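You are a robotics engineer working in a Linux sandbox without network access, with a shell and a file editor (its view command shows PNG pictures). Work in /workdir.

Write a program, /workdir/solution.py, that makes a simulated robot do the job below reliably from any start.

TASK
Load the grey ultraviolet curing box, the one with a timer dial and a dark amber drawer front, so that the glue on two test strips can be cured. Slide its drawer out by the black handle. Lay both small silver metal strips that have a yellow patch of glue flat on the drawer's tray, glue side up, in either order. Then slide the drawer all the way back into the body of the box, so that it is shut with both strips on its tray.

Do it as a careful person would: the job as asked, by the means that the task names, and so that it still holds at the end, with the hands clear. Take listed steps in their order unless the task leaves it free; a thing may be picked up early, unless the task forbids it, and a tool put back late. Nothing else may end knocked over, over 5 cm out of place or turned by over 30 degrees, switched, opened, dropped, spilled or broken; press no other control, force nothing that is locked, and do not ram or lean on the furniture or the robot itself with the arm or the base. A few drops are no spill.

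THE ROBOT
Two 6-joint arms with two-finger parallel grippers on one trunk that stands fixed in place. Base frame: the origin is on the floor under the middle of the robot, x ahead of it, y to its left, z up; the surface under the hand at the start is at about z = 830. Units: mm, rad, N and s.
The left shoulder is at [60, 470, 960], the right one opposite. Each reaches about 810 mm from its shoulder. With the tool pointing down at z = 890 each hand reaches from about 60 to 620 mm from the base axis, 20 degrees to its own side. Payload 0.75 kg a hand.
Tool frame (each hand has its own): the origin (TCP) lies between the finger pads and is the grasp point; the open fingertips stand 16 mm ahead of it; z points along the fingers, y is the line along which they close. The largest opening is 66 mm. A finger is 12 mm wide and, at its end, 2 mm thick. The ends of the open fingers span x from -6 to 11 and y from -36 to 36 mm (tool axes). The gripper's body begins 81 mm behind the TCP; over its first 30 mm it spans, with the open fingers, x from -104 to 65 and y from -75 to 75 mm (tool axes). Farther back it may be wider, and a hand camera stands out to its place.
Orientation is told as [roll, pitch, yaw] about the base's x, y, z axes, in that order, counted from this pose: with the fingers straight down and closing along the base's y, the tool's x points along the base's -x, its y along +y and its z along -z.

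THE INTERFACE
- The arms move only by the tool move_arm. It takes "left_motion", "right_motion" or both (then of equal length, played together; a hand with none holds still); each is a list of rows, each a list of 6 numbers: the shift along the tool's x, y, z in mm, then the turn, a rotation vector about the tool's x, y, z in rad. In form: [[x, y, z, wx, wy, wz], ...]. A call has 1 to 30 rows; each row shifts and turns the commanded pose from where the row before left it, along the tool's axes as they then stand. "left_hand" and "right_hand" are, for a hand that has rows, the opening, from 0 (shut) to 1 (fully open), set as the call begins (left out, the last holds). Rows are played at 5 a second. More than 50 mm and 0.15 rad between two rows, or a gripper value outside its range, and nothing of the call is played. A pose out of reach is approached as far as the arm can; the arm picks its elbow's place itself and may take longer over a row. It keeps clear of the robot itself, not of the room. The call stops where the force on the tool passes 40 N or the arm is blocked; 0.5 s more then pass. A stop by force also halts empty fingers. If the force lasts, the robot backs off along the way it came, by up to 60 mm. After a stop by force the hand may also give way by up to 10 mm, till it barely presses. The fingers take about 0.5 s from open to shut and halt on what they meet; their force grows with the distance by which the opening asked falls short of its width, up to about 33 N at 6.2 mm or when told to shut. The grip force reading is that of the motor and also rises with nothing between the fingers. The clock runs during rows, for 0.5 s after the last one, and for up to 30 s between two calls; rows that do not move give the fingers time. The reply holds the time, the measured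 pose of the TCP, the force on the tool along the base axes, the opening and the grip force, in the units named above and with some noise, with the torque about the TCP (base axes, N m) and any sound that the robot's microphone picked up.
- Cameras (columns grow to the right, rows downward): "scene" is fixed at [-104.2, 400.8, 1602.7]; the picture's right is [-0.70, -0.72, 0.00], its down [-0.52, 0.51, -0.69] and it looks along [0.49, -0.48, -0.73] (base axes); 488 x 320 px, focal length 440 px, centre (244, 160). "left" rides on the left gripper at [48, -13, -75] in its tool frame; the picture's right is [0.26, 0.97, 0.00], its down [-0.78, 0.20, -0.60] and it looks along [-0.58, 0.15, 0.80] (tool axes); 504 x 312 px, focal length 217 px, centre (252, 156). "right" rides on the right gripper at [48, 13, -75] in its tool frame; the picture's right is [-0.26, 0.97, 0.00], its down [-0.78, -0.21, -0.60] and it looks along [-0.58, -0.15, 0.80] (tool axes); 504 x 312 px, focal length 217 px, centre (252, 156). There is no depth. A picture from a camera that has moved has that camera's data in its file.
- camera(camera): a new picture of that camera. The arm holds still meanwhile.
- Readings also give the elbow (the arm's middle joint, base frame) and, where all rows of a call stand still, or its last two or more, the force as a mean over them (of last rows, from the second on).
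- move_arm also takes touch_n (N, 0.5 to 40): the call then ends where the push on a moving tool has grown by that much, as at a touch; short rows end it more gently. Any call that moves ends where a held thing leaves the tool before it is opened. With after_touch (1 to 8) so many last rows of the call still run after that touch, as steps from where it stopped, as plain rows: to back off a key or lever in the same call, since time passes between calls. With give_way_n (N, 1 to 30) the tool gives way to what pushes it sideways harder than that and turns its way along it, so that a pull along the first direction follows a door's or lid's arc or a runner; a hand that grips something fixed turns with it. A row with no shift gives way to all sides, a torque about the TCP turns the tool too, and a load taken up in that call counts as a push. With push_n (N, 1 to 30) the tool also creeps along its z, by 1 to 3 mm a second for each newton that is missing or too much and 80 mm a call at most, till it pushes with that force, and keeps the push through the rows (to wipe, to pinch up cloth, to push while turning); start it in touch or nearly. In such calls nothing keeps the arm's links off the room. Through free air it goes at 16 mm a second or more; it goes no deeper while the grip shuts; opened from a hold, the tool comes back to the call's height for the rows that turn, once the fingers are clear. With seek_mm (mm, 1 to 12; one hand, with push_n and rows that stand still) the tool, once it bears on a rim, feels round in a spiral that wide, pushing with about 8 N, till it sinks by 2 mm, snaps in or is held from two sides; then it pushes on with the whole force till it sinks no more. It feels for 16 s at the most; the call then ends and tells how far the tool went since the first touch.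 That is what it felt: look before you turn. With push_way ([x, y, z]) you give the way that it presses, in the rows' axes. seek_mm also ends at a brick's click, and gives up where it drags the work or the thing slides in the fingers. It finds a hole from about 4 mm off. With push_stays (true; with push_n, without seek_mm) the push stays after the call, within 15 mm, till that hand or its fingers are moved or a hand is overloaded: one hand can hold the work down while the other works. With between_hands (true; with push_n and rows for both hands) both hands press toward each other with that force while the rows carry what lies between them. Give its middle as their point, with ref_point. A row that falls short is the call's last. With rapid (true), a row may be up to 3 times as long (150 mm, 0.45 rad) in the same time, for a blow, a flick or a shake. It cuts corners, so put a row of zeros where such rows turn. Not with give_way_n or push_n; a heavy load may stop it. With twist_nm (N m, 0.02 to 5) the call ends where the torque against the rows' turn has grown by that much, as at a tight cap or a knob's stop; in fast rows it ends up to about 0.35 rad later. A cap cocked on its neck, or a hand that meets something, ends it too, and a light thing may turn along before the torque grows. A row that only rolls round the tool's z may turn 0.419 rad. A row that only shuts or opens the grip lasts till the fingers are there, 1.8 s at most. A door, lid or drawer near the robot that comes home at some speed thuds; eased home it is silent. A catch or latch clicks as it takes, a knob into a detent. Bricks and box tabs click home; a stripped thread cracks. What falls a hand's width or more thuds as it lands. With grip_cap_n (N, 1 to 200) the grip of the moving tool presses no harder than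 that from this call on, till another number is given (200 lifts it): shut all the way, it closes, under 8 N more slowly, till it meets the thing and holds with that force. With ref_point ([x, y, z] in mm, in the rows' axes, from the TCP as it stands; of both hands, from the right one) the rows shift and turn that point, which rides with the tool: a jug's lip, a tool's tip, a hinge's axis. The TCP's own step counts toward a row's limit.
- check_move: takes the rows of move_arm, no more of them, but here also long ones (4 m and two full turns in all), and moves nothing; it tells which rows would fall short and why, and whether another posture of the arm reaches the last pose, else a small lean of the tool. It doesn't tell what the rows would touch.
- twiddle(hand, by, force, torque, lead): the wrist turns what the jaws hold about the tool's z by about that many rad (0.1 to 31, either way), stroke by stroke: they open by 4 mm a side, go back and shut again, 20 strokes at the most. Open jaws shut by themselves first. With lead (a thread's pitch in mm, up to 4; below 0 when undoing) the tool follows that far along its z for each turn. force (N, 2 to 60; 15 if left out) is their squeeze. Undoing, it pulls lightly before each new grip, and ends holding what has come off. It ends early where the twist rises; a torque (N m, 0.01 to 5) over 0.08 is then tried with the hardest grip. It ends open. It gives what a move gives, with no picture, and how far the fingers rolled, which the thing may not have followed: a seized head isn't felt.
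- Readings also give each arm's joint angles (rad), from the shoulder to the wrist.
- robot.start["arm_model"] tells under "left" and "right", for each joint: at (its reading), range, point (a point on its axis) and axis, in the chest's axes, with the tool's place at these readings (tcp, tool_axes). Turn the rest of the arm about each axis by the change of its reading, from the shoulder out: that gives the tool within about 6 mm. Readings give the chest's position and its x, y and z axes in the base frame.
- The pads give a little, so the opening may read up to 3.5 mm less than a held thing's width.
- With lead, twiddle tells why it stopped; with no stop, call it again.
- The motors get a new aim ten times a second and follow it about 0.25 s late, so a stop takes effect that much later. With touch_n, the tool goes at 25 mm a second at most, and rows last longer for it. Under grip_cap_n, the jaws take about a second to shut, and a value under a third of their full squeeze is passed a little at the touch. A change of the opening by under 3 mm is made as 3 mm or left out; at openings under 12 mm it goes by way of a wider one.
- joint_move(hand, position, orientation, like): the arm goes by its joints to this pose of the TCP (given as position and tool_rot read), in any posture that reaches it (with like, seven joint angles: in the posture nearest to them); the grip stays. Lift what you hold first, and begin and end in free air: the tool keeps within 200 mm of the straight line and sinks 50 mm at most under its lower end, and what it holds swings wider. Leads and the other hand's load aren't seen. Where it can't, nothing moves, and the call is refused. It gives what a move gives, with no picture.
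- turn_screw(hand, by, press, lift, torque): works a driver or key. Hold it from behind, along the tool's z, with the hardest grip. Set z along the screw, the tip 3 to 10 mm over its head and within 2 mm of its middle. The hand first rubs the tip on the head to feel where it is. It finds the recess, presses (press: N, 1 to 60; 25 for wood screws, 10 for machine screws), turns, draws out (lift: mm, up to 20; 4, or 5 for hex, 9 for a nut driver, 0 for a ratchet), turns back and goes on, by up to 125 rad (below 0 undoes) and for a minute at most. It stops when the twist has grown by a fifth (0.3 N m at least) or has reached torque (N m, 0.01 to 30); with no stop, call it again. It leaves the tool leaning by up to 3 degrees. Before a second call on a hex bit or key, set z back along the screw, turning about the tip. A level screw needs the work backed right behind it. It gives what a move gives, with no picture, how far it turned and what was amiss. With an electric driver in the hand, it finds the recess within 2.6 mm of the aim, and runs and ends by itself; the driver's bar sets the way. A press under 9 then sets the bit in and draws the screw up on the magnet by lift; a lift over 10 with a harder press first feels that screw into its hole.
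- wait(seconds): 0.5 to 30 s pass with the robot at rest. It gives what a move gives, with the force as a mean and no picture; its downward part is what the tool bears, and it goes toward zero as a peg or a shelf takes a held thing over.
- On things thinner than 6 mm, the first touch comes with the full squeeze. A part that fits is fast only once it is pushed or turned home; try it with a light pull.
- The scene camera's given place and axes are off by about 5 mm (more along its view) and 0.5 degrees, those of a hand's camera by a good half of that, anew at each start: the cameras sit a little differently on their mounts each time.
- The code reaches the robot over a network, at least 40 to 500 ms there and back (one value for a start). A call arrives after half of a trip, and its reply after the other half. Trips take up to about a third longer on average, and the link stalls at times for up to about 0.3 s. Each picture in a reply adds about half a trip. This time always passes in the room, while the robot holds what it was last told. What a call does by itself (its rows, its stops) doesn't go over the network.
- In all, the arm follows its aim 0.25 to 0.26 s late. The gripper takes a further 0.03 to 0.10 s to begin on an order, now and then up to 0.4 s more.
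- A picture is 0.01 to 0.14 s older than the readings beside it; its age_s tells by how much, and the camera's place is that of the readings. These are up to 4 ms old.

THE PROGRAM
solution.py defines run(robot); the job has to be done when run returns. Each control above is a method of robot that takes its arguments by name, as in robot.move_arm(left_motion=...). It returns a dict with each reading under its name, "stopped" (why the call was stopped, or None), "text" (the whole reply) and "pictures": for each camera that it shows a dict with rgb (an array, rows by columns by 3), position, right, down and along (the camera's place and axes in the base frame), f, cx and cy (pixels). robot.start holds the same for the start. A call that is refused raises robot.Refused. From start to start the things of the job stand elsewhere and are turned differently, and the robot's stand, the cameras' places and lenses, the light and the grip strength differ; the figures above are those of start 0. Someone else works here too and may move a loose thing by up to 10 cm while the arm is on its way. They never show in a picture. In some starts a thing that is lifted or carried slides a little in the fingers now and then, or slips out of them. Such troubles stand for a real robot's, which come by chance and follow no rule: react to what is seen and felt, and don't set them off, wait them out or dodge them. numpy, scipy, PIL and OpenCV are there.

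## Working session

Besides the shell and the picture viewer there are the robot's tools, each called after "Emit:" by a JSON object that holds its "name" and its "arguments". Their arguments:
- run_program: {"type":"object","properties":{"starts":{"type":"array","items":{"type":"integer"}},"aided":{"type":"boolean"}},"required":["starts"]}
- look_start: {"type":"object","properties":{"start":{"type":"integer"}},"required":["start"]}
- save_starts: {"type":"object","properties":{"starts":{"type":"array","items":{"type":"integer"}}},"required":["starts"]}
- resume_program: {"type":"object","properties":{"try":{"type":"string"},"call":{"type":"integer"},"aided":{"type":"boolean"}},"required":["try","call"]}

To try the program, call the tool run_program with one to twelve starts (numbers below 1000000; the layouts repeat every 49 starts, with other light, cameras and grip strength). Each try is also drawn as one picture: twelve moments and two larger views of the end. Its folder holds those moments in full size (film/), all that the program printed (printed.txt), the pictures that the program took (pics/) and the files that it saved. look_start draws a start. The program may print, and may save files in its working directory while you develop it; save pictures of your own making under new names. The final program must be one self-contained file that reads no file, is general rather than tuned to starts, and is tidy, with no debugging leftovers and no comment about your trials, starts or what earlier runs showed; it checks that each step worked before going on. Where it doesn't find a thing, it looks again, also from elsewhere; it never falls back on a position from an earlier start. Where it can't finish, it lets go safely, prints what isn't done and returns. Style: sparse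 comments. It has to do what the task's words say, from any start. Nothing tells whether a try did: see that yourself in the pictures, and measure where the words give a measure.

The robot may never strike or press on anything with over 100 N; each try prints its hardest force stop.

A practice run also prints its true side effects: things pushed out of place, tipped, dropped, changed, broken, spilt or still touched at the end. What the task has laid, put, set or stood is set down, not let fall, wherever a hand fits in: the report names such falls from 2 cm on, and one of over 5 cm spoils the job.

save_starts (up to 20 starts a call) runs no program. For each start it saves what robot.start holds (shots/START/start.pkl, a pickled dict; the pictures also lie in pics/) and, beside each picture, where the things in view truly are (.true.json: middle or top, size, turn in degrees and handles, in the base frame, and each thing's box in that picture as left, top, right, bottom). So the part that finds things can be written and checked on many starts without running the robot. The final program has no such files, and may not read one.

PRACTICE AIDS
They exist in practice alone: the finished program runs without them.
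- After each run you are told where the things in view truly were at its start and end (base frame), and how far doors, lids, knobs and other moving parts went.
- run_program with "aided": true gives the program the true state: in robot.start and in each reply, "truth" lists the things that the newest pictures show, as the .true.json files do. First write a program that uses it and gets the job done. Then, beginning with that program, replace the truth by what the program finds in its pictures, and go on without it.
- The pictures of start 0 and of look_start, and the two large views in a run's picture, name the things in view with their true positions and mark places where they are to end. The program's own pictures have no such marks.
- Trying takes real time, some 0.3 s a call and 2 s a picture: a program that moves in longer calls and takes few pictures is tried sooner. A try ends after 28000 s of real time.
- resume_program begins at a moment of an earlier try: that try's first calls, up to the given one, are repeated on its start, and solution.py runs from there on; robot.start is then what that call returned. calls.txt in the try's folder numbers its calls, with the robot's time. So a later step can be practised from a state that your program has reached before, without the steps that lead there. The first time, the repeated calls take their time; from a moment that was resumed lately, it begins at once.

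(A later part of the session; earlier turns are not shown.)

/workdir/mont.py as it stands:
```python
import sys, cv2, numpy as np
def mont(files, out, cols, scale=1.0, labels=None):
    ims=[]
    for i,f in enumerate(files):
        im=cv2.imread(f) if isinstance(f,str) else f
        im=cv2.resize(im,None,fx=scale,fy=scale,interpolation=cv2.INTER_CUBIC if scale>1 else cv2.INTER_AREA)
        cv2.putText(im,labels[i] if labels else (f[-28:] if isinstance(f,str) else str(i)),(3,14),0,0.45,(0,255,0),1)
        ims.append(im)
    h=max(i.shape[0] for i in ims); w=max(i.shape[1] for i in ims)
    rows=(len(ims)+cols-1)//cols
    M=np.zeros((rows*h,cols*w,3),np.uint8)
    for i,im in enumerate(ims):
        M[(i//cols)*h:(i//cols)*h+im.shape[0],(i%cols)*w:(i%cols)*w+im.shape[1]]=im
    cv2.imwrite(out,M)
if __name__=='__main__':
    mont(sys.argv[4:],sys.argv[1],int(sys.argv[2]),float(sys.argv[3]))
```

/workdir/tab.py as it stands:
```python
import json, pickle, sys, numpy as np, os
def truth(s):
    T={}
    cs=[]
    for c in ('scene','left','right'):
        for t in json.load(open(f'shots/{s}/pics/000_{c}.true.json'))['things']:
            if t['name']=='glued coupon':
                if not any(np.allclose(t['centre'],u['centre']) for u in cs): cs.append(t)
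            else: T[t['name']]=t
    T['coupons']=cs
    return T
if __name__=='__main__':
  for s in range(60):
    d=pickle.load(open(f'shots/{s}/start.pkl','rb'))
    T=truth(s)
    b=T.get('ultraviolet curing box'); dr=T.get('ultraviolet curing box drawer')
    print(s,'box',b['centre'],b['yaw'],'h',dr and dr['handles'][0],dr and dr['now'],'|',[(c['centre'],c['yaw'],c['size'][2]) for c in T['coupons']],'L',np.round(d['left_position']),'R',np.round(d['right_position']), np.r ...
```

```bash
cd /workdir; sed -i "s/print(s,'box',b\['centre'\],b\['yaw'\]/print(s,'box',b and b['centre'],b and b['yaw']/" tab.py; sed -i "s/, np.round(d\['arm_model'\]\['left'\]\['point'\]\[1\]))/, np.round(d['arm_model']['left']['point'][1][1]), d['chest position'][2], dr and dr['axis'][:2])/" tab.py; python3 tab.py | sed 's/\.0\b//g'; cat shots/2/pics/000_scene.true.json
```

```text
0 box [650, 150, 945] -90 h [460, 150, 890] 0 | [([303, -1, 834], -169, 8), ([413, 126, 835], 101, 11)] L [ 308.  283. 1135.] R [ 288.  -30. 1049.] 470 960 [-1, 0]
1 box [650, 200, 945] -90 h [460, 200, 890] 0 | [([286, 87, 834], 66, 8), ([336, -38, 835], -81, 11)] L [ 345.  286. 1107.] R [ 288.  -33. 1048.] 470 960.1 [-1, 0]
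2 box None None h [510, 100, 890] 0 | [([337, -83, 834], -59, 8), ([514, -232, 835], 99, 11)] L [ 328.  716. 1035.] R [ 323. -145. 1051.] 470 960 [-1, 0]
3 box [650, 100, 945] -90 h [460, 100, 890] 0 | [([607, -124, 834], 132, 8), ([697, -151, 835], 90, 11)] L [ 323.  147. 1050.] R [ 320. -151. 1051.] 470 960.2 [-1, 0]
4 box [750, 200, 945] -90 h [560, 200, 890] 0 | [([533, -91, 834], 54, 8), ([636, -124, 835], 53, 11)] L [ 354.  224. 1073.] R [ 280.  -74. 1049.] 470 960.1 [-1, 0]
5 box None None h [560, 100, 890] 0 | [([571, -138, 834], 58, 8), ([432, -182, 835], 110, 11)] L [ 267.  115. 1079.] R [ 314. -166. 1114.] 470 960.1 [-1, 0]
6 box [750, 200, 945] -90 h [560, 200, 890] 0 | [([530, -84, 834], 12, 8), ([662, -120, 835], -155, 11)] L [ 354.  224. 1050.] R [ 286.  -45. 1049.] 470 959.9 [-1, 0]
7 box [650, 150, 945] -90 h [460, 150, 890] 0 | [([400, -161, 834], -130, 8), ([450, -69, 835], 42, 11)] L [ 364.  207. 1050.] R [ 272. -100. 1078.] 470 960 [-1, 0]
8 box [650, 100, 945] -90 h [460, 100, 890] 0 | [([359, -254, 834], 113, 8), ([492, -227, 835], -76, 11)] L [ 336.  113. 1049.] R [ 312. -166. 1050.] 470 960.2 [-1, 0]
9 box [700, 150, 945] -90 h [510, 150, 890] 0 | [([537, -111, 834], 75, 8), ([565, -209, 835], 23, 11)] L [ 311.  169. 1050.] R [ 332. -122. 1049.] 470 960 [-1, 0]
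10 box None None h [510, 150, 890] 0 | [([378, -11, 834], 160, 8), ([397, -148, 835], -111, 11)] L [ 291.  753. 1083.] R [ 284.  -58. 1049.] 470 960.1 [-1, 0]
11 box [750, 150, 945] -90 h [560, 150, 890] 0 | [([563, -142, 834], 153, 8), ([494, -31, 835], -90, 11)] L [ 344.  238. 1051.] R [ 339. -102. 1050.] 470 960 [-1, 0]
12 box [700, 150, 945] -90 h [510, 150, 890] 0 | [([494, -81, 834], -45, 8), ([482, -182, 835], 123, 11)] L [ 312.  170. 1110.] R [ 339. -102. 1049.] 470 960 [-1, 0]
13 box [600, 150, 945] -90 h [410, 150, 890] 0 | [([285, -70, 834], -114, 8), ([597, -89, 835], 68, 11)] L [ 332.  254. 1051.] R [ 280.  -74. 1050.] 470 960.1 [-1, 0]
14 box [700, 150, 945] -90 h [510, 150, 890] 0 | [([341, 49, 834], -56, 8), ([441, -40, 835], -176, 11)] L [ 381.  258. 1050.] R [ 288.  -33. 1049.] 470 959.9 [-1, 0]
15 box [700, 200, 945] -90 h [510, 200, 890] 0 | [([362, -54, 834], 122, 8), ([485, -110, 835], 75, 11)] L [ 348.  232. 1074.] R [ 280.  -75. 1049.] 470 960 [-1, 0]
16 box [700, 150, 945] -90 h [510, 150, 890] 0 | [([334, -65, 834], 176, 8), ([533, -153, 835], -162, 11)] L [ 304.  184. 1126.] R [ 271. -105. 1098.] 470 960.2 [-1, 0]
17 box [750, 150, 945] -90 h [560, 150, 890] 0 | [([400, -157, 834], -84, 8), ([506, -8, 835], 30, 11)] L [ 314.  164. 1050.] R [ 283.  -64. 1049.] 470 960.1 [-1, 0]
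18 box [650, 150, 945] -90 h [460, 150, 890] 0 | [([311, -136, 834], -40, 8), ([426, -207, 835], 9, 11)] L [ 313.  732. 1059.] R [ 337. -107. 1049.] 470 959.9 [-1, 0]
19 box None None h [510, 150, 890] 0 | [([374, -46, 834], 27, 8), ([462, -130, 835], -63, 11)] L [ 290.  204. 1145.] R [ 270. -106. 1075.] 470 960.1 [-1, 0]
20 box [700, 100, 945] -90 h [510, 100, 890] 0 | [([327, -211, 834], 103, 8), ([412, -13, 835], 155, 11)] L [ 307.  177. 1107.] R [ 260. -128. 1098.] 470 959.8 [-1, 0]
21 box [650, 100, 945] -90 h [460, 100, 890] 0 | [([423, -68, 834], 3, 8), ([482, -243, 835], -125, 11)] L [ 330.  716. 1096.] R [ 323. -146. 1050.] 470 960 [-1, 0]
22 box None None h [560, 150, 890] 0 | [([432, -32, 834], -75, 8), ([448, -147, 835], 76, 11)] L [ 296.  747. 1035.] R [ 278.  -86. 1087.] 470 960 [-1, 0]
23 box None None h [560, 100, 890] 0 | [([433, -247, 834], -67, 8), ([504, -33, 835], -100, 11)] L [ 326.  718. 1037.] R [ 335. -114. 1050.] 470 960.1 [-1, 0]
24 box [700, 100, 945] -90 h [510, 100, 890] 0 | [([533, -199, 834], 16, 8), ([701, -110, 835], -40, 11)] L [ 261.  127. 1079.] R [ 328. -134. 1050.] 470 960 [-1, 0]
25 box None None h [510, 150, 890] 0 | [([467, -76, 834], 130, 8), ([398, -184, 835], 178, 11)] L [ 303.  741. 1061.] R [ 266. -114. 1085.] 470 959.8 [-1, 0]
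26 box [700, 200, 945] -90 h [510, 200, 890] 0 | [([419, -1, 834], 27, 8), ([634, -12, 835], 45, 11)] L [ 342.  240. 1074.] R [ 287.  -44. 1049.] 470 960 [-1, 0]
27 box [750, 150, 945] -90 h [560, 150, 890] 0 | [([565, -47, 834], 166, 8), ([716, -103, 835], -38, 11)] L [ 355.  222. 1070.] R [ 284.  -57. 1049.] 470 960 [-1, 0]
28 box None None h [510, 150, 890] 0 | [([594, -205, 834], 20, 8), ([664, -82, 835], 17, 11)] L [ 310.  734. 1037.] R [ 336. -113. 1049.] 470 959.9 [-1, 0]
29 box [650, 150, 945] -90 h [460, 150, 890] 0 | [([466, -125, 834], -132, 8), ([339, -160, 835], -65, 11)] L [ 263.  122. 1112.] R [ 325. -141. 1050.] 470 960.1 [-1, 0]
30 box [650, 150, 945] -90 h [460, 150, 890] 0 | [([446, -13, 834], 145, 8), ([473, -146, 835], -169, 11)] L [ 354.  222. 1050.] R [ 285.  -52. 1049.] 470 960 [-1, 0]
31 box [650, 150, 945] -90 h [460, 150, 890] 0 | [([332, -233, 834], -87, 8), ([393, -35, 835], -90, 11)] L [ 304.  740. 1038.] R [ 329. -132. 1050.] 470 960 [-1, 0]
32 box None None h [510, 150, 890] 0 | [([436, -187, 834], 116, 8), ([534, -140, 835], -79, 11)] L [ 314.  733. 1096.] R [ 338. -104. 1049.] 470 960 [-1, 0]
33 box None None h [510, 150, 890] 0 | [([486, -178, 834], 75, 8), ([633, -169, 835], -80, 11)] L [ 316.  728. 1036.] R [ 275.  -91. 1094.] 470 960.1 [-1, 0]
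34 box None None h [560, 150, 890] 0 | [([461, 19, 834], 148, 8), ([561, -58, 835], -98, 11)] L [ 296.  195. 1120.] R [ 281.  -71. 1049.] 470 959.8 [-1, 0]
35 box [650, 200, 945] -90 h [460, 200, 890] 0 | [([336, 64, 834], 95, 8), ([459, -131, 835], 147, 11)] L [ 388.  312. 1093.] R [ 287.  -44. 1079.] 470 959.9 [-1, 0]
36 box [700, 200, 945] -90 h [510, 200, 890] 0 | [([439, -124, 834], -158, 8), ([498, 5, 835], 46, 11)] L [ 304.  183. 1126.] R [ 287.  -38. 1048.] 470 960 [-1, 0]
37 box [700, 100, 945] -90 h [510, 100, 890] 0 | [([362, -104, 834], -178, 8), ([605, -192, 835], -173, 11)] L [ 317.  158. 1050.] R [ 332. -121. 1049.] 470 960 [-1, 0]
38 box [750, 150, 945] -90 h [560, 150, 890] 0 | [([435, 25, 834], -86, 8), ([492, -106, 835], -80, 11)] L [ 382.  264. 1050.] R [ 281.  -70. 1078.] 470 959.9 [-1, 0]
39 box [650, 150, 945] -90 h [460, 150, 890] 0 | [([439, -54, 834], 142, 8), ([679, -61, 835], 175, 11)] L [ 287.  756. 1078.] R [ 285.  -54. 1049.] 470 960.1 [-1, 0]
40 box None None h [510, 100, 890] 0 | [([354, -252, 834], -58, 8), ([494, -94, 835], 77, 11)] L [ 332.  712. 1066.] R [ 320. -152. 1050.] 470 960 [-1, 0]
41 box [700, 200, 945] -90 h [510, 200, 890] 0 | [([565, -32, 834], 88, 8), ([377, -11, 835], 123, 11)] L [ 297.  193. 1105.] R [ 290.  -19. 1048.] 470 960 [-1, 0]
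42 box None None h [560, 0, 890] 0 | [([535, -204, 834], 128, 8), ([674, -245, 835], -76, 11)] L [ 281.   76. 1049.] R [ 285. -211. 1120.] 470 960.1 [-1, 0]
43 box None None h [560, 100, 890] 0 | [([496, -227, 834], -32, 8), ([683, -254, 835], 148, 11)] L [ 343.  699. 1037.] R [ 327. -136. 1050.] 470 960 [-1, 0]
44 box [750, 200, 945] -90 h [560, 200, 890] 0 | [([457, 1, 834], -151, 8), ([442, -78, 835], 26, 11)] L [ 349.  231. 1050.] R [ 284.  -57. 1048.] 470 960.1 [-1, 0]
45 box [650, 100, 945] -90 h [460, 100, 890] 0 | [([351, -251, 834], 100, 8), ([403, -47, 835], 136, 11)] L [ 325.  721. 1067.] R [ 333. -121. 1050.] 470 959.9 [-1, 0]
46 box None None h [460, 150, 890] 0 | [([295, -218, 834], 102, 8), ([505, -186, 835], 79, 11)] L [ 320.  727. 1097.] R [ 276.  -89. 1095.] 470 960 [-1, 0]
47 box [650, 200, 945] -90 h [460, 200, 890] 0 | [([403, -153, 834], 154, 8), ([369, 24, 835], -79, 11)] L [ 378.  317. 1102.] R [ 288.  -33. 1049.] 470 960 [-1, 0]
48 box [600, 150, 945] -90 h [410, 150, 890] 0 | [([379, -111, 834], 39, 8), ([675, -103, 835], -42, 11)] L [ 310.  171. 1050.] R [ 280.  -74. 1049.] 470 960 [-1, 0]
49 box [650, 150, 945] -90 h [460, 150, 890] 0 | [([303, -1, 834], -169, 8), ([413, 126, 835], 101, 11)] L [ 299.  293. 1153.] R [ 289.  -28. 1049.] 470 960.1 [-1, 0]
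50 box [650, 200, 945] -90 h [460, 200, 890] 0 | [([286, 87, 834], 66, 8), ([336, -38, 835], -81, 11)] L [ 301.  292. 1140.] R [ 290.   -7. 1048.] 470 960.1 [-1, 0]
51 box [700, 100, 945] -90 h [510, 100, 890] 0 | [([337, -83, 834], -59, 8), ([514, -232, 835], 99, 11)] L [ 316.  160. 1077.] R [ 318. -155. 1051.] 470 960.1 [-1, 0]
52 box [650, 100, 945] -90 h [460, 100, 890] 0 | [([607, -124, 834], 132, 8), ([697, -151, 835], 90, 11)] L [ 324.  145. 1050.] R [ 326. -139. 1050.] 470 960.1 [-1, 0]
53 box [750, 200, 945] -90 h [560, 200, 890] 0 | [([533, -91, 834], 54, 8), ([636, -124, 835], 53, 11)] L [ 366.  203. 1050.] R [ 278.  -82. 1049.] 470 960.1 [-1, 0]
54 box None None h [560, 100, 890] 0 | [([571, -138, 834], 58, 8), ([432, -182, 835], 110, 11)] L [ 313.  167. 1078.] R [ 334. -117. 1050.] 470 960.1 [-1, 0]
55 box [750, 200, 945] -90 h [560, 200, 890] 0 | [([530, -84, 834], 12, 8), ([662, -120, 835], -155, 11)] L [ 358.  217. 1050.] R [ 282.  -68. 1049.] 470 960 [-1, 0]
56 box [650, 150, 945] -90 h [460, 150, 890] 0 | [([400, -161, 834], -130, 8), ([450, -69, 835], 42, 11)] L [ 307.  179. 1107.] R [ 270. -106. 1073.] 470 960 [-1, 0]
57 box [650, 100, 945] -90 h [460, 100, 890] 0 | [([359, -254, 834], 113, 8), ([492, -227, 835], -76, 11)] L [ 348.  692. 1035.] R [ 363. -207. 1050.] 470 960.1 [-1, 0]
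58 box [700, 150, 945] -90 h [510, 150, 890] 0 | [([537, -111, 834], 75, 8), ([565, -209, 835], 23, 11)] L [ 315.  162. 1106.] R [ 336. -110. 1049.] 470 960.1 [-1, 0]
59 box [700, 150, 945] -90 h [510, 150, 890] 0 | [([378, -11, 834], 160, 8), ([397, -148, 835], -111, 11)] L [ 342.  242. 1072.] R [ 337. -110. 1049.] 470 960.1 [-1, 0]
{"time_s": 0.0, "things": [{"name": "ultraviolet curing box drawer", "centre": [637.0, 100.0, 867.0], "handles": [[510.0, 100.0, 890.0]], "moves": "slides", "axis": [-1.0, 0.0, 0.0], "now": 0.0, "shut_open": [0.0, 200.0], "box": [153, 114, 176, 205]}, {"name": "glued coupon", "centre": [337.0, -83.0, 834.0], "size": [80.0, 25.0, 8.0], "yaw": -59.0, "tilt": 0, "foot_top_z": [830.0, 838.0], "box": [209, 123, 231, 136]}, {"name": "glued coupon", "centre": [514.0, -232.0, 835.0], "size": [80.0, 25.0, 11.0], "yaw": 99.0, "tilt": 0, "foot_top_z": [830.0, 840.0], "box": [155, 110, 167, 122]}, {"name": "ultraviolet curing box timer dial", "centre": [540.0, 0.0, 1002.0], "handles": [[533.0, 0.0, 1002.0]], "moves": "turns", "axis": [1.0, 0.0, 0.0], "pivot": [550.0, 0.0, 1002.0], "now": 0.0, "shut_open": [0.0, 160.0], "box": [150, 97, 159, 109]}, {"name": "hot press pump lever", "centre": [563.0, 845.0, 1073.0], "handles": [[450.0, 845.0, 1150.0]], "moves": "turns", "axis": [0.0, -1.0, 0.0], "pivot": [735.0, 845.0, 955.0], "now": -0.0, "shut_open": [0.0, 28.0], "box": [307, 308, 339, 320]}, {"name": "sheet mould", "centre": [527.0, 660.0, 841.0], "size": [128.0, 214.0, 23.0], "yaw": -90.0, "tilt": 0, "foot_top_z": [830.0, 853.0], "handles": [[460.0, 660.0, 843.0]]}, {"name": "mould top plate", "centre": [596.0, 660.0, 853.0], "size": [116.0, 168.0, 14.0], "yaw": -90.0, "tilt": 0, "foot_top_z": [845.0, 860.0]}, {"name": "moisture analyser start button",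 "centre": [515.0, -450.0, 903.0], "handles": [[515.0, -450.0, 907.0]], "moves": "slides", "axis": [0.0, 0.0, -1.0], "now": -0.0, "shut_open": [0.0, 3.0]}, {"name": "sheet mould", "centre": [527.0, 460.0, 841.0], "size": [128.0, 214.0, 23.0], "yaw": -90.0, "tilt": 0, "foot_top_z": [830.0, 853.0], "handles": [[460.0, 460.0, 843.0]], "box": [135, 244, 238, 304]}, {"name": "mould top plate", "centre": [596.0, 460.0, 853.0], "size": [116.0, 168.0, 14.0], "yaw": -90.0, "tilt": 0, "foot_top_z": [845.0, 860.0], "box": [113, 240, 200, 298]}, {"name": "moisture analyser lid", "centre": [648.0, -400.0, 964.0], "handles": [[590.0, -400.0, 1015.0]], "moves": "turns", "axis": [0.0, 1.0, 0.0], "pivot": [748.0, -400.0, 986.0], "now": -0.0, "shut_open": [0.0, 85.0], "box": [83, 45, 141, 82]}]}
```

```bash
cd /workdir; python3 mont.py tmp/m.png 4 1 $(for i in $(seq 12 31); do echo shots/$i/pics/000_scene.png; done)
python3 mont.py tmp/m2.png 4 1 $(for i in $(seq 1 10); do echo shots/$i/pics/000_right.png shots/$i/pics/000_left.png; done)
```

```text
(no output)
```

View /workdir/tmp/m.png

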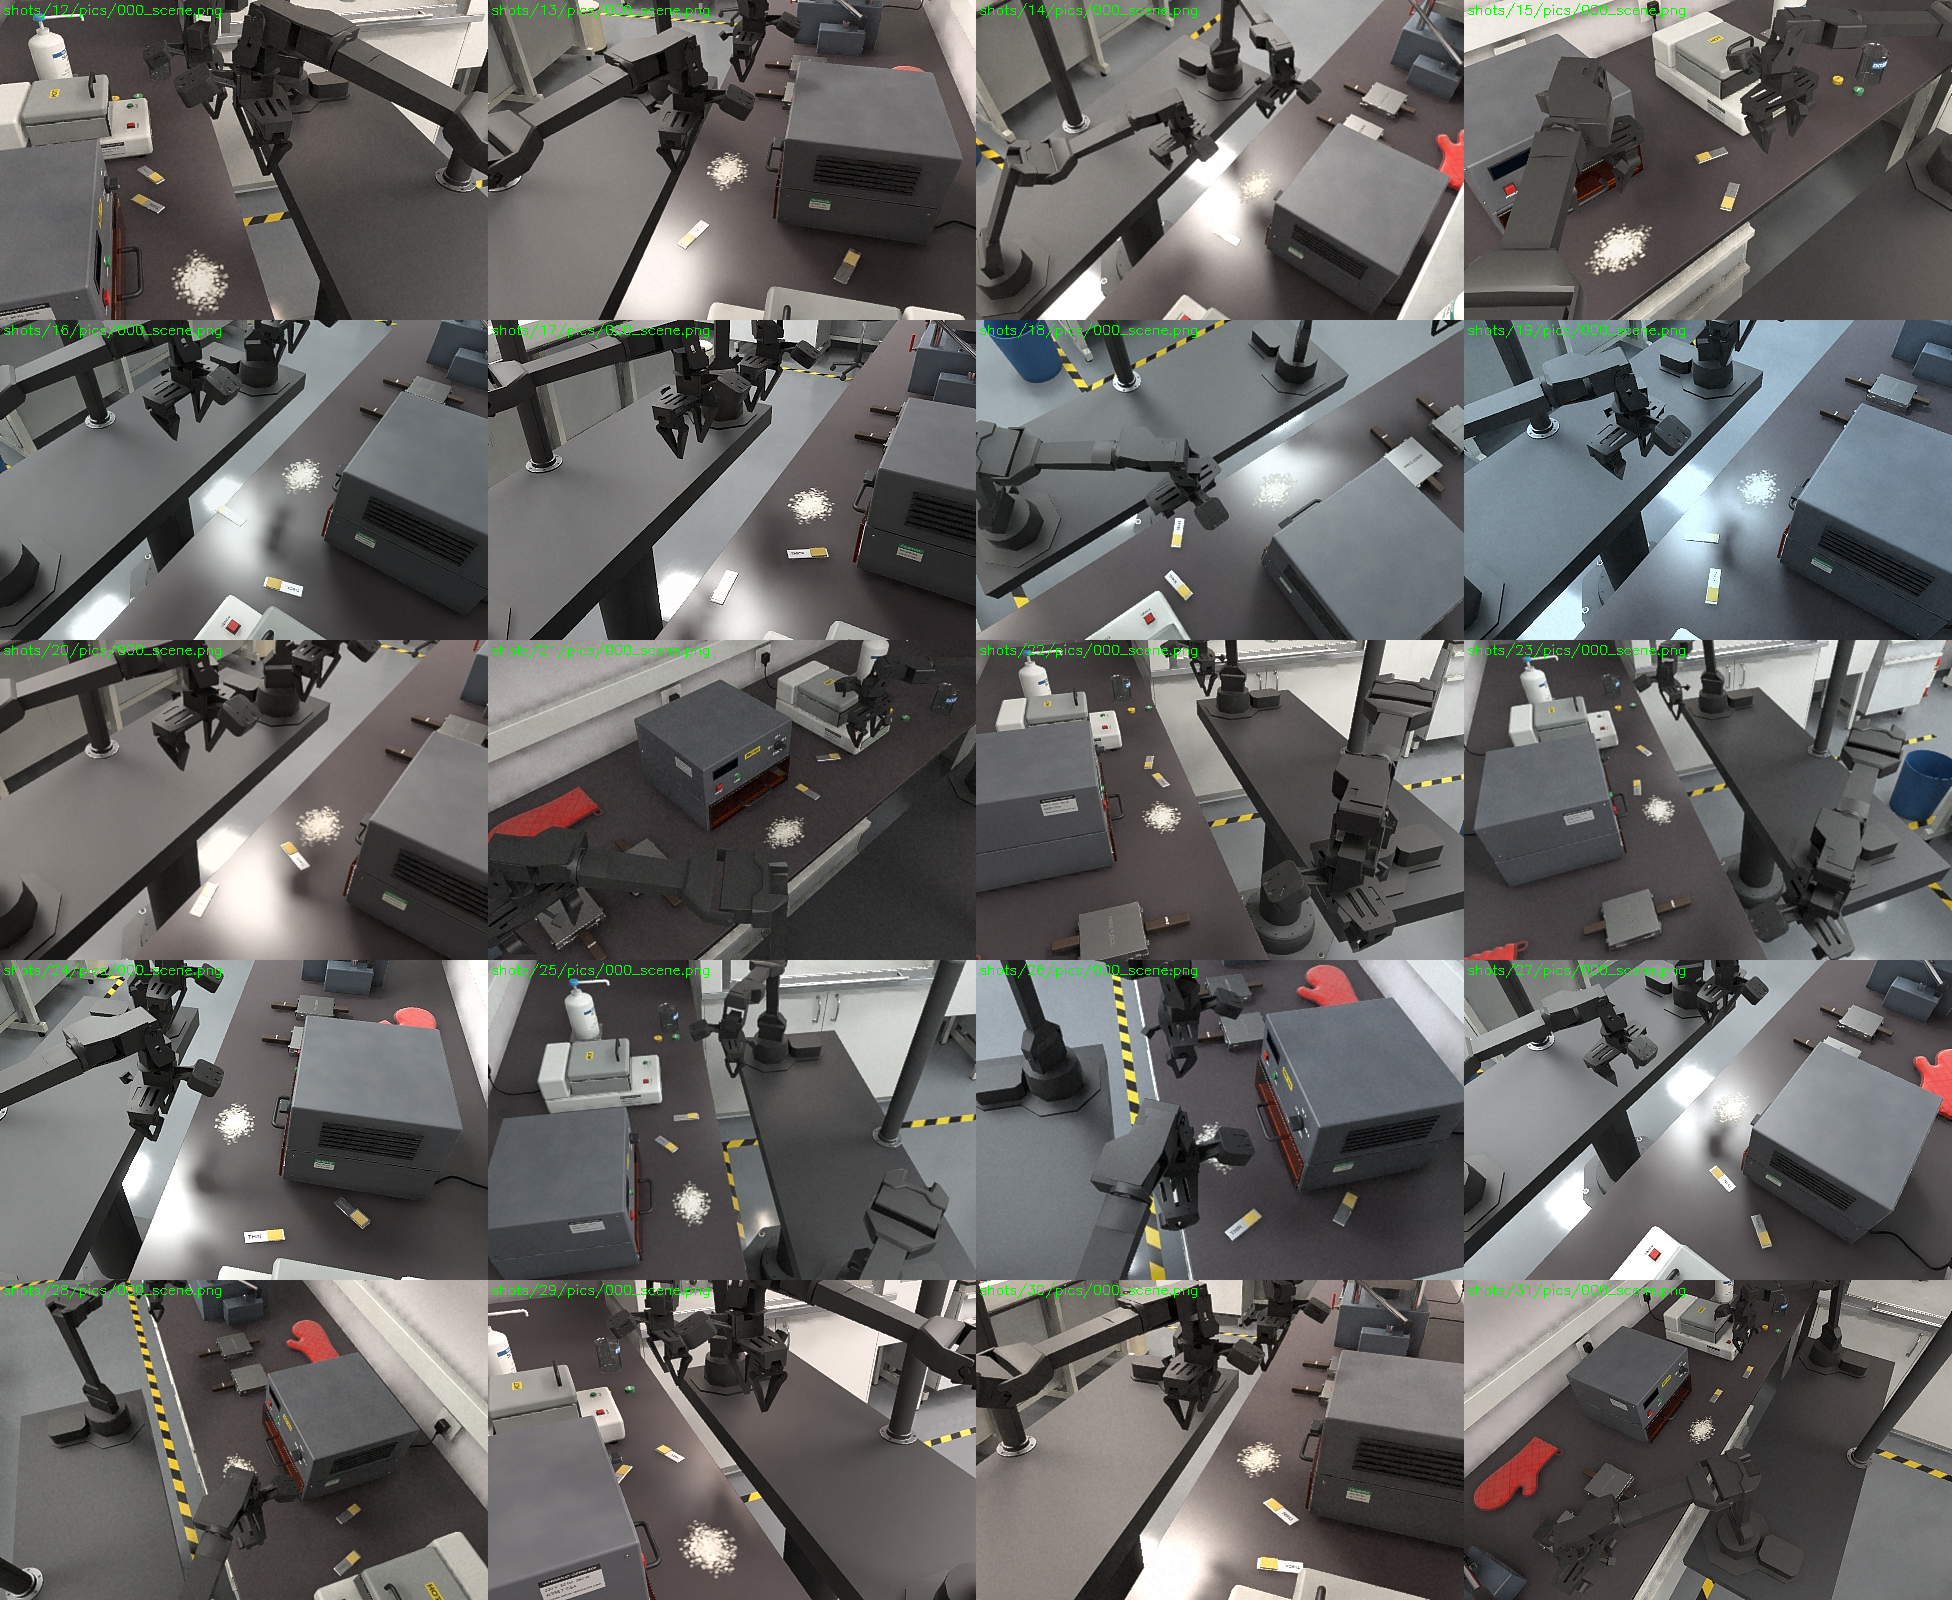

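View /workdir/tmp/m2.png

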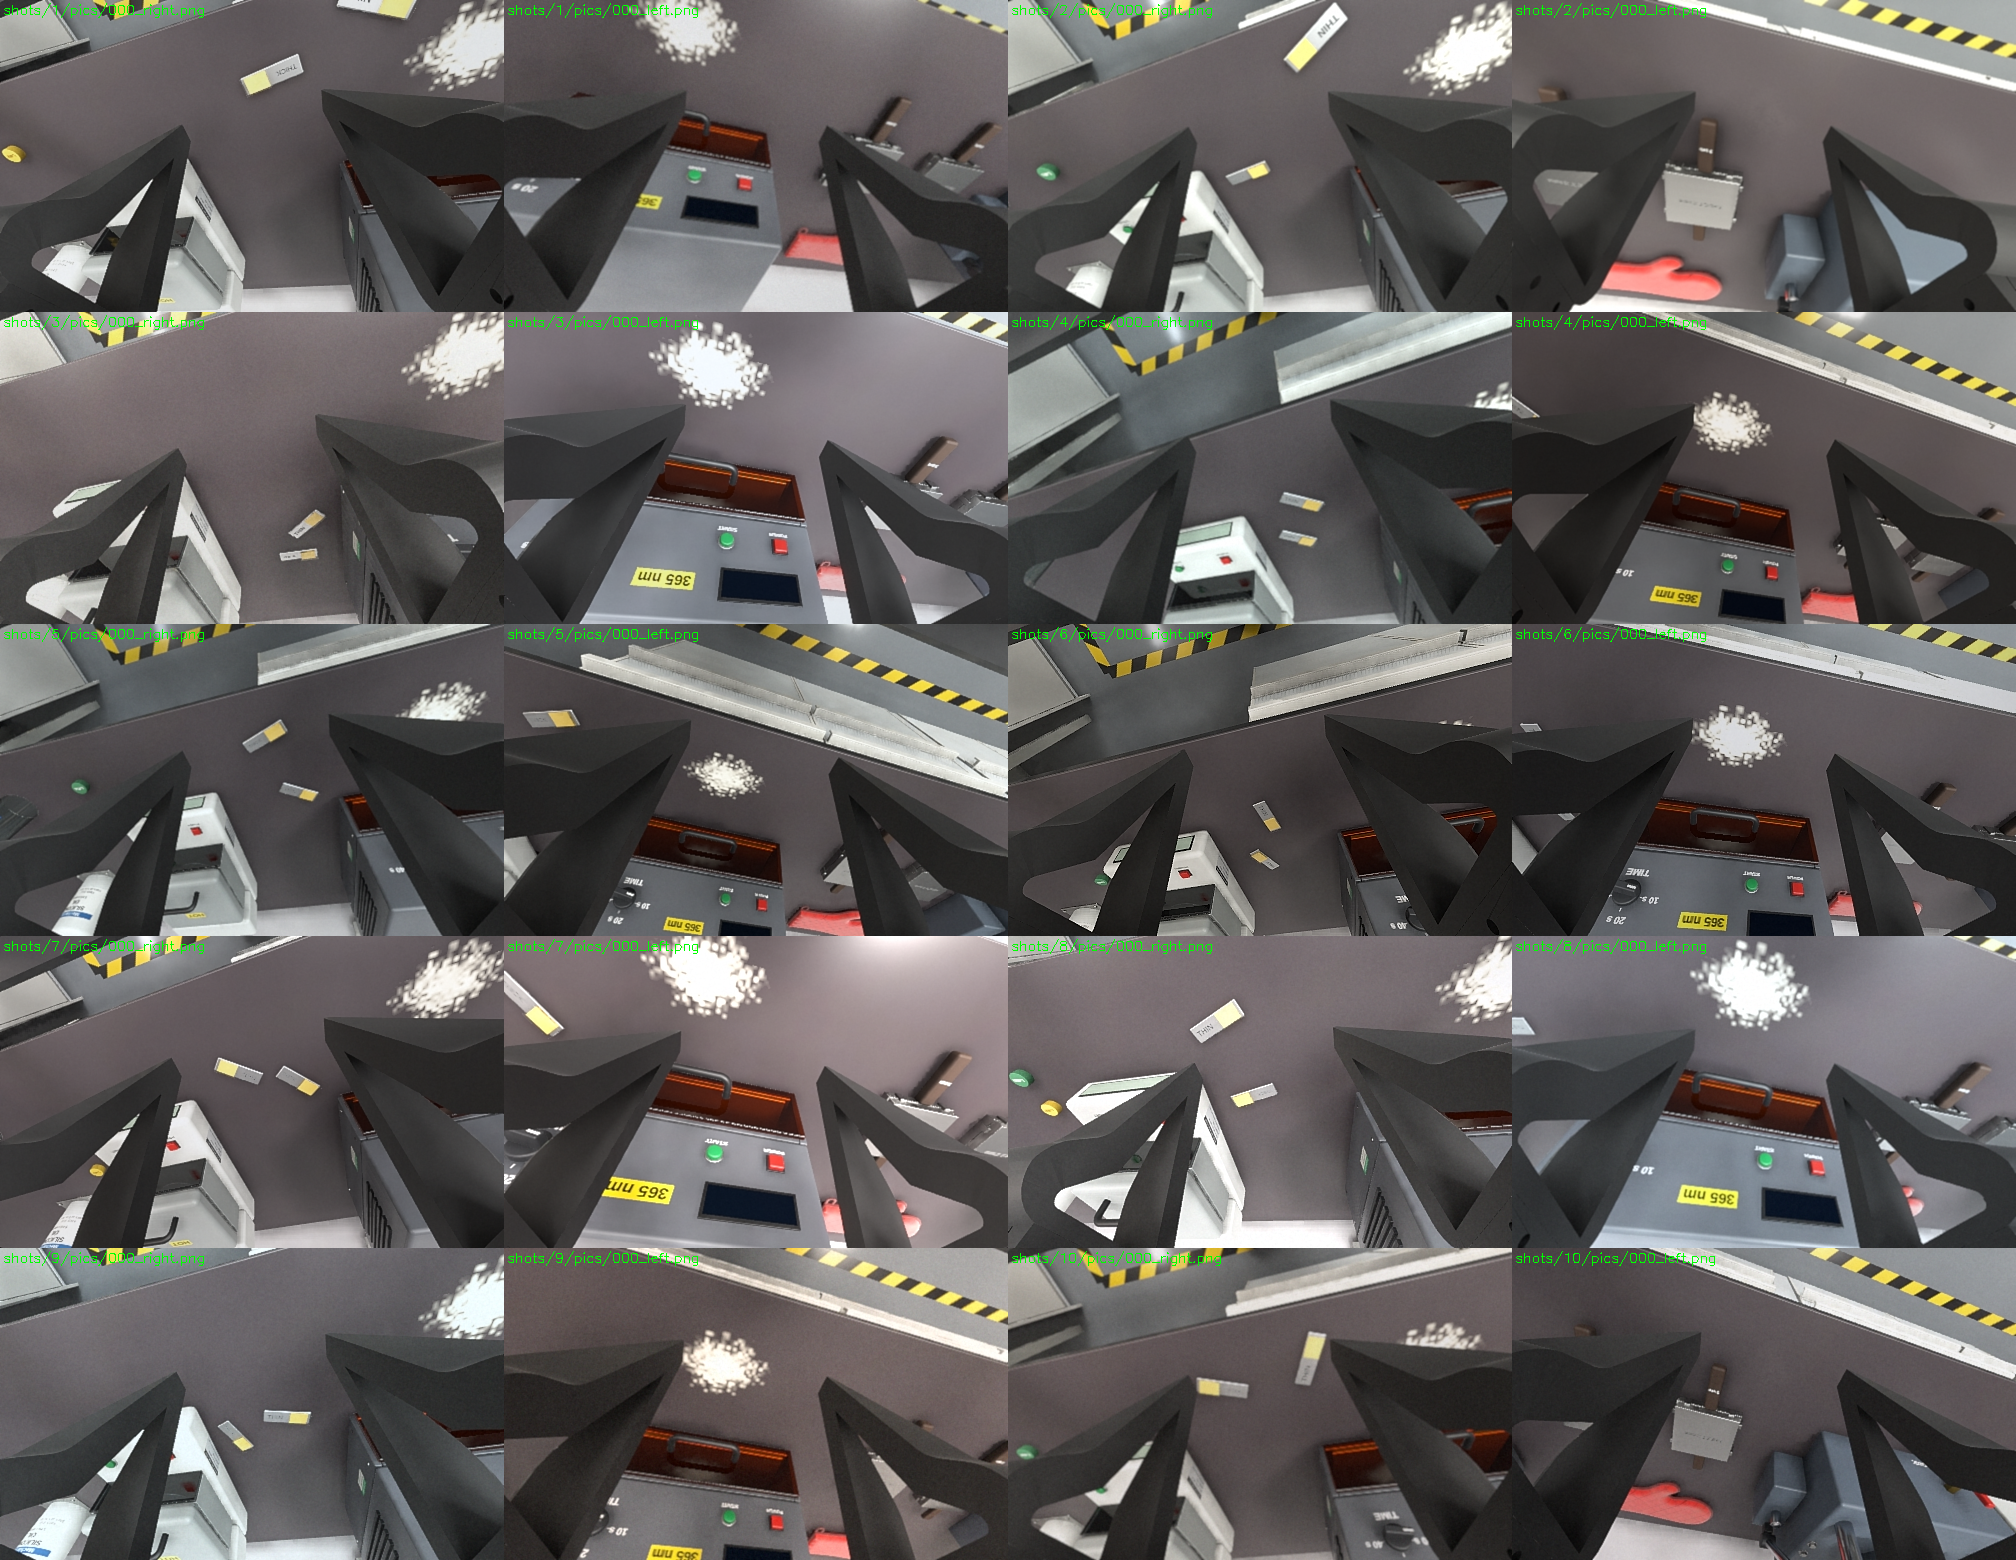

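```bash
cd /workdir; cat > tmp/a1.py <<'E'
import sys; sys.path.insert(0,'.')
from tab import *
seen={}
for s in range(60):
    T=truth(s); h=np.array(T['ultraviolet curing box drawer']['handles'][0]); h[2]=0
    for c in ('scene','left','right'):
        for t in json.load(open(f'shots/{s}/pics/000_{c}.true.json'))['things']:
            if t['name']=='glued coupon': continue
            k=t['name']; p=tuple(np.round(np.array(t.get('centre',t.get('top')))-h))
            seen.setdefault(k,{}).setdefault((p,tuple(t.get('size',[])),t.get('yaw')),[]).append(s)
for k,v in seen.items():
    print(k)
    for a,b in list(v.items())[:5]: print('   ',[float(x) for x in a[0]],a[1],a[2],len(set(b)))
print()
for s in range(49):
    T=truth(s); h=np.array(T['ultraviolet curing box drawer']['handles'][0])
    o=[]
    for c in T['coupons']:
        p=np.array(c['centre']); r=p[:2]-[60,-470]; az=np.degrees(np.arctan2(r[1],r[0]))
        o.append('rel(%4d,%4d) d=%3d off=%4d'%(*(p-h)[:2],np.hypot(*r),(c['yaw']-az+180)%360-180))
    print(s,h[:2],*o)
E
python3 tmp/a1.py
```

```text
ultraviolet curing box drawer
    [127.0, 0.0, 867.0] () None 60
ultraviolet curing box timer dial
    [30.0, -100.0, 1002.0] () None 59
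ultraviolet curing box power button
    [37.0, 115.0, 978.0] () None 45
ultraviolet curing box start button
    [37.0, 50.0, 978.0] () None 43
ultraviolet curing box
    [190.0, 0.0, 945.0] (320.0, 300.0, 230.0) -90.0 44
sheet mould
    [17.0, 360.0, 841.0] (128.0, 214.0, 23.0) -90.0 36
    [17.0, 560.0, 841.0] (128.0, 214.0, 23.0) -90.0 17
mould top plate
    [86.0, 360.0, 853.0] (116.0, 168.0, 14.0) -90.0 33
    [86.0, 560.0, 853.0] (116.0, 168.0, 14.0) -90.0 17
sixth compounding bench drawer
    [-28.0, -55.0, 659.0] () None 17
moisture analyser lid
    [138.0, -500.0, 964.0] () None 33
hot press pump lever
    [53.0, 745.0, 1073.0] () None 15
moisture analyser start button
    [5.0, -550.0, 903.0] () None 18
moisture analyser power button
    [5.0, -450.0, 903.0] () None 40
moisture analyser
    [140.0, -500.0, 905.0] (200.0, 360.0, 150.0) -90.0 13
hot press lower platen
    [140.0, 950.0, 1041.0] () None 3
compression button
    [-110.0, -673.0, 836.0] (29.0, 29.0, 12.0) -95.0 1
    [-40.0, -673.0, 836.0] (29.0, 29.0, 12.0) -90.0 1
fifth compounding bench drawer
    [-28.0, 395.0, 659.0] () None 1

0 [460. 150.] rel(-157,-151) d=528 off= 128 rel( -47, -24) d=692 off=  41
1 [460. 200.] rel(-174,-113) d=601 off=  -1 rel(-124,-238) d=512 off=-138
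2 [510. 100.] rel(-173,-183) d=475 off=-113 rel(   4,-332) d=512 off=  71
3 [460. 100.] rel( 147,-224) d=647 off=  99 rel( 237,-251) d=712 off=  63
4 [560. 200.] rel( -27,-291) d=606 off=  15 rel(  76,-324) d=671 off=  22
5 [560. 100.] rel(  11,-238) d=609 off=  24 rel(-128,-282) d=470 off=  72
6 [560. 200.] rel( -30,-284) d=608 off= -27 rel( 102,-320) d=696 off= 174
7 [460. 150.] rel( -60,-311) d=459 off=-172 rel( -10,-219) d=559 off=  -3
8 [460. 100.] rel(-101,-354) d=368 off=  77 rel(  32,-327) d=495 off=-105
9 [510. 150.] rel(  27,-261) d=597 off=  38 rel(  55,-359) d=568 off=  -4
10 [510. 150.] rel(-132,-161) d=558 off= 104 rel(-113,-298) d=466 off=-154
11 [560. 150.] rel(   3,-292) d=600 off= 119 rel( -66,-181) d=617 off=-135
12 [510. 150.] rel( -16,-231) d=582 off= -86 rel( -28,-332) d=510 off=  88
13 [410. 150.] rel(-125,-220) d=458 off=-174 rel( 187,-239) d=658 off=  32
14 [510. 150.] rel(-169,-101) d=590 off=-117 rel( -69,-190) d=574 off= 135
15 [510. 200.] rel(-148,-254) d=514 off=  67 rel( -25,-310) d=556 off=  34
16 [510. 150.] rel(-176,-215) d=488 off= 120 rel(  23,-303) d=569 off= 164
17 [560. 150.] rel(-160,-307) d=462 off=-126 rel( -54,-158) d=642 off= -16
18 [460. 150.] rel(-149,-286) d=417 off= -93 rel( -34,-357) d=450 off= -26
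19 [510. 150.] rel(-136,-196) d=527 off= -26 rel( -48,-280) d=526 off=-103
20 [510. 100.] rel(-183,-311) d=371 off=  58 rel( -98,-113) d=576 off= 102
21 [460. 100.] rel( -37,-168) d=541 off= -44 rel(  22,-343) d=479 off=-153
22 [560. 150.] rel(-128,-182) d=574 off=-124 rel(-112,-297) d=504 off=  36
23 [560. 100.] rel(-127,-347) d=434 off= -97 rel( -56,-133) d=622 off=-144
24 [510. 100.] rel(  23,-299) d=545 off= -13 rel( 191,-210) d=735 off= -69
25 [510. 150.] rel( -43,-226) d=566 off=  85 rel(-112,-334) d=442 off= 137
26 [510. 200.] rel( -91,-201) d=590 off= -25 rel( 124,-212) d=734 off=   6
27 [560. 150.] rel(   5,-197) d=658 off= 126 rel( 156,-253) d=751 off= -67
28 [510. 150.] rel(  84,-355) d=596 off=  -6 rel( 154,-232) d=717 off= -15
29 [460. 150.] rel(   6,-275) d=532 off=-172 rel(-121,-310) d=417 off=-113
30 [460. 150.] rel( -14,-163) d=598 off=  95 rel(  13,-296) d=524 off= 152
31 [460. 150.] rel(-128,-383) d=360 off=-128 rel( -67,-185) d=547 off=-142
32 [510. 150.] rel( -74,-337) d=470 off=  79 rel(  24,-290) d=577 off=-113
33 [510. 150.] rel( -24,-328) d=516 off=  40 rel( 123,-319) d=647 off=-107
34 [560. 150.] rel( -99,-131) d=632 off=  97 rel(   1,-208) d=648 off=-137
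35 [460. 200.] rel(-124,-136) d=601 off=  32 rel(  -1,-331) d=523 off= 106
36 [510. 200.] rel( -71,-324) d=513 off= 159 rel( -12,-195) d=646 off=  -1
37 [510. 100.] rel(-148,-204) d=474 off= 131 rel(  95,-292) d=611 off= 159
38 [560. 150.] rel(-125,-125) d=621 off=-138 rel( -68,-256) d=564 off=-120
39 [460. 150.] rel( -21,-204) d=562 off=  94 rel( 219,-211) d=741 off= 141
40 [510. 100.] rel(-156,-352) d=366 off= -94 rel( -16,-194) d=574 off=  36
41 [510. 200.] rel(  55,-232) d=668 off=  47 rel(-133,-211) d=557 off=  67
42 [560.   0.] rel( -25,-204) d=544 off=  98 rel( 114,-245) d=653 off= -96
43 [560. 100.] rel( -64,-327) d=499 off= -61 rel( 123,-354) d=659 off= 128
44 [560. 200.] rel(-103,-199) d=615 off= 159 rel(-118,-278) d=547 off= -19
45 [460. 100.] rel(-109,-351) d=364 off=  63 rel( -57,-147) d=544 off=  85
46 [460. 150.] rel(-165,-368) d=344 off=  55 rel(  45,-336) d=527 off=  46
47 [460. 200.] rel( -57,-353) d=467 off= 111 rel( -91,-176) d=582 off=-136
48 [410. 150.] rel( -31,-261) d=480 off=  -9 rel( 265,-253) d=716 off= -72
```

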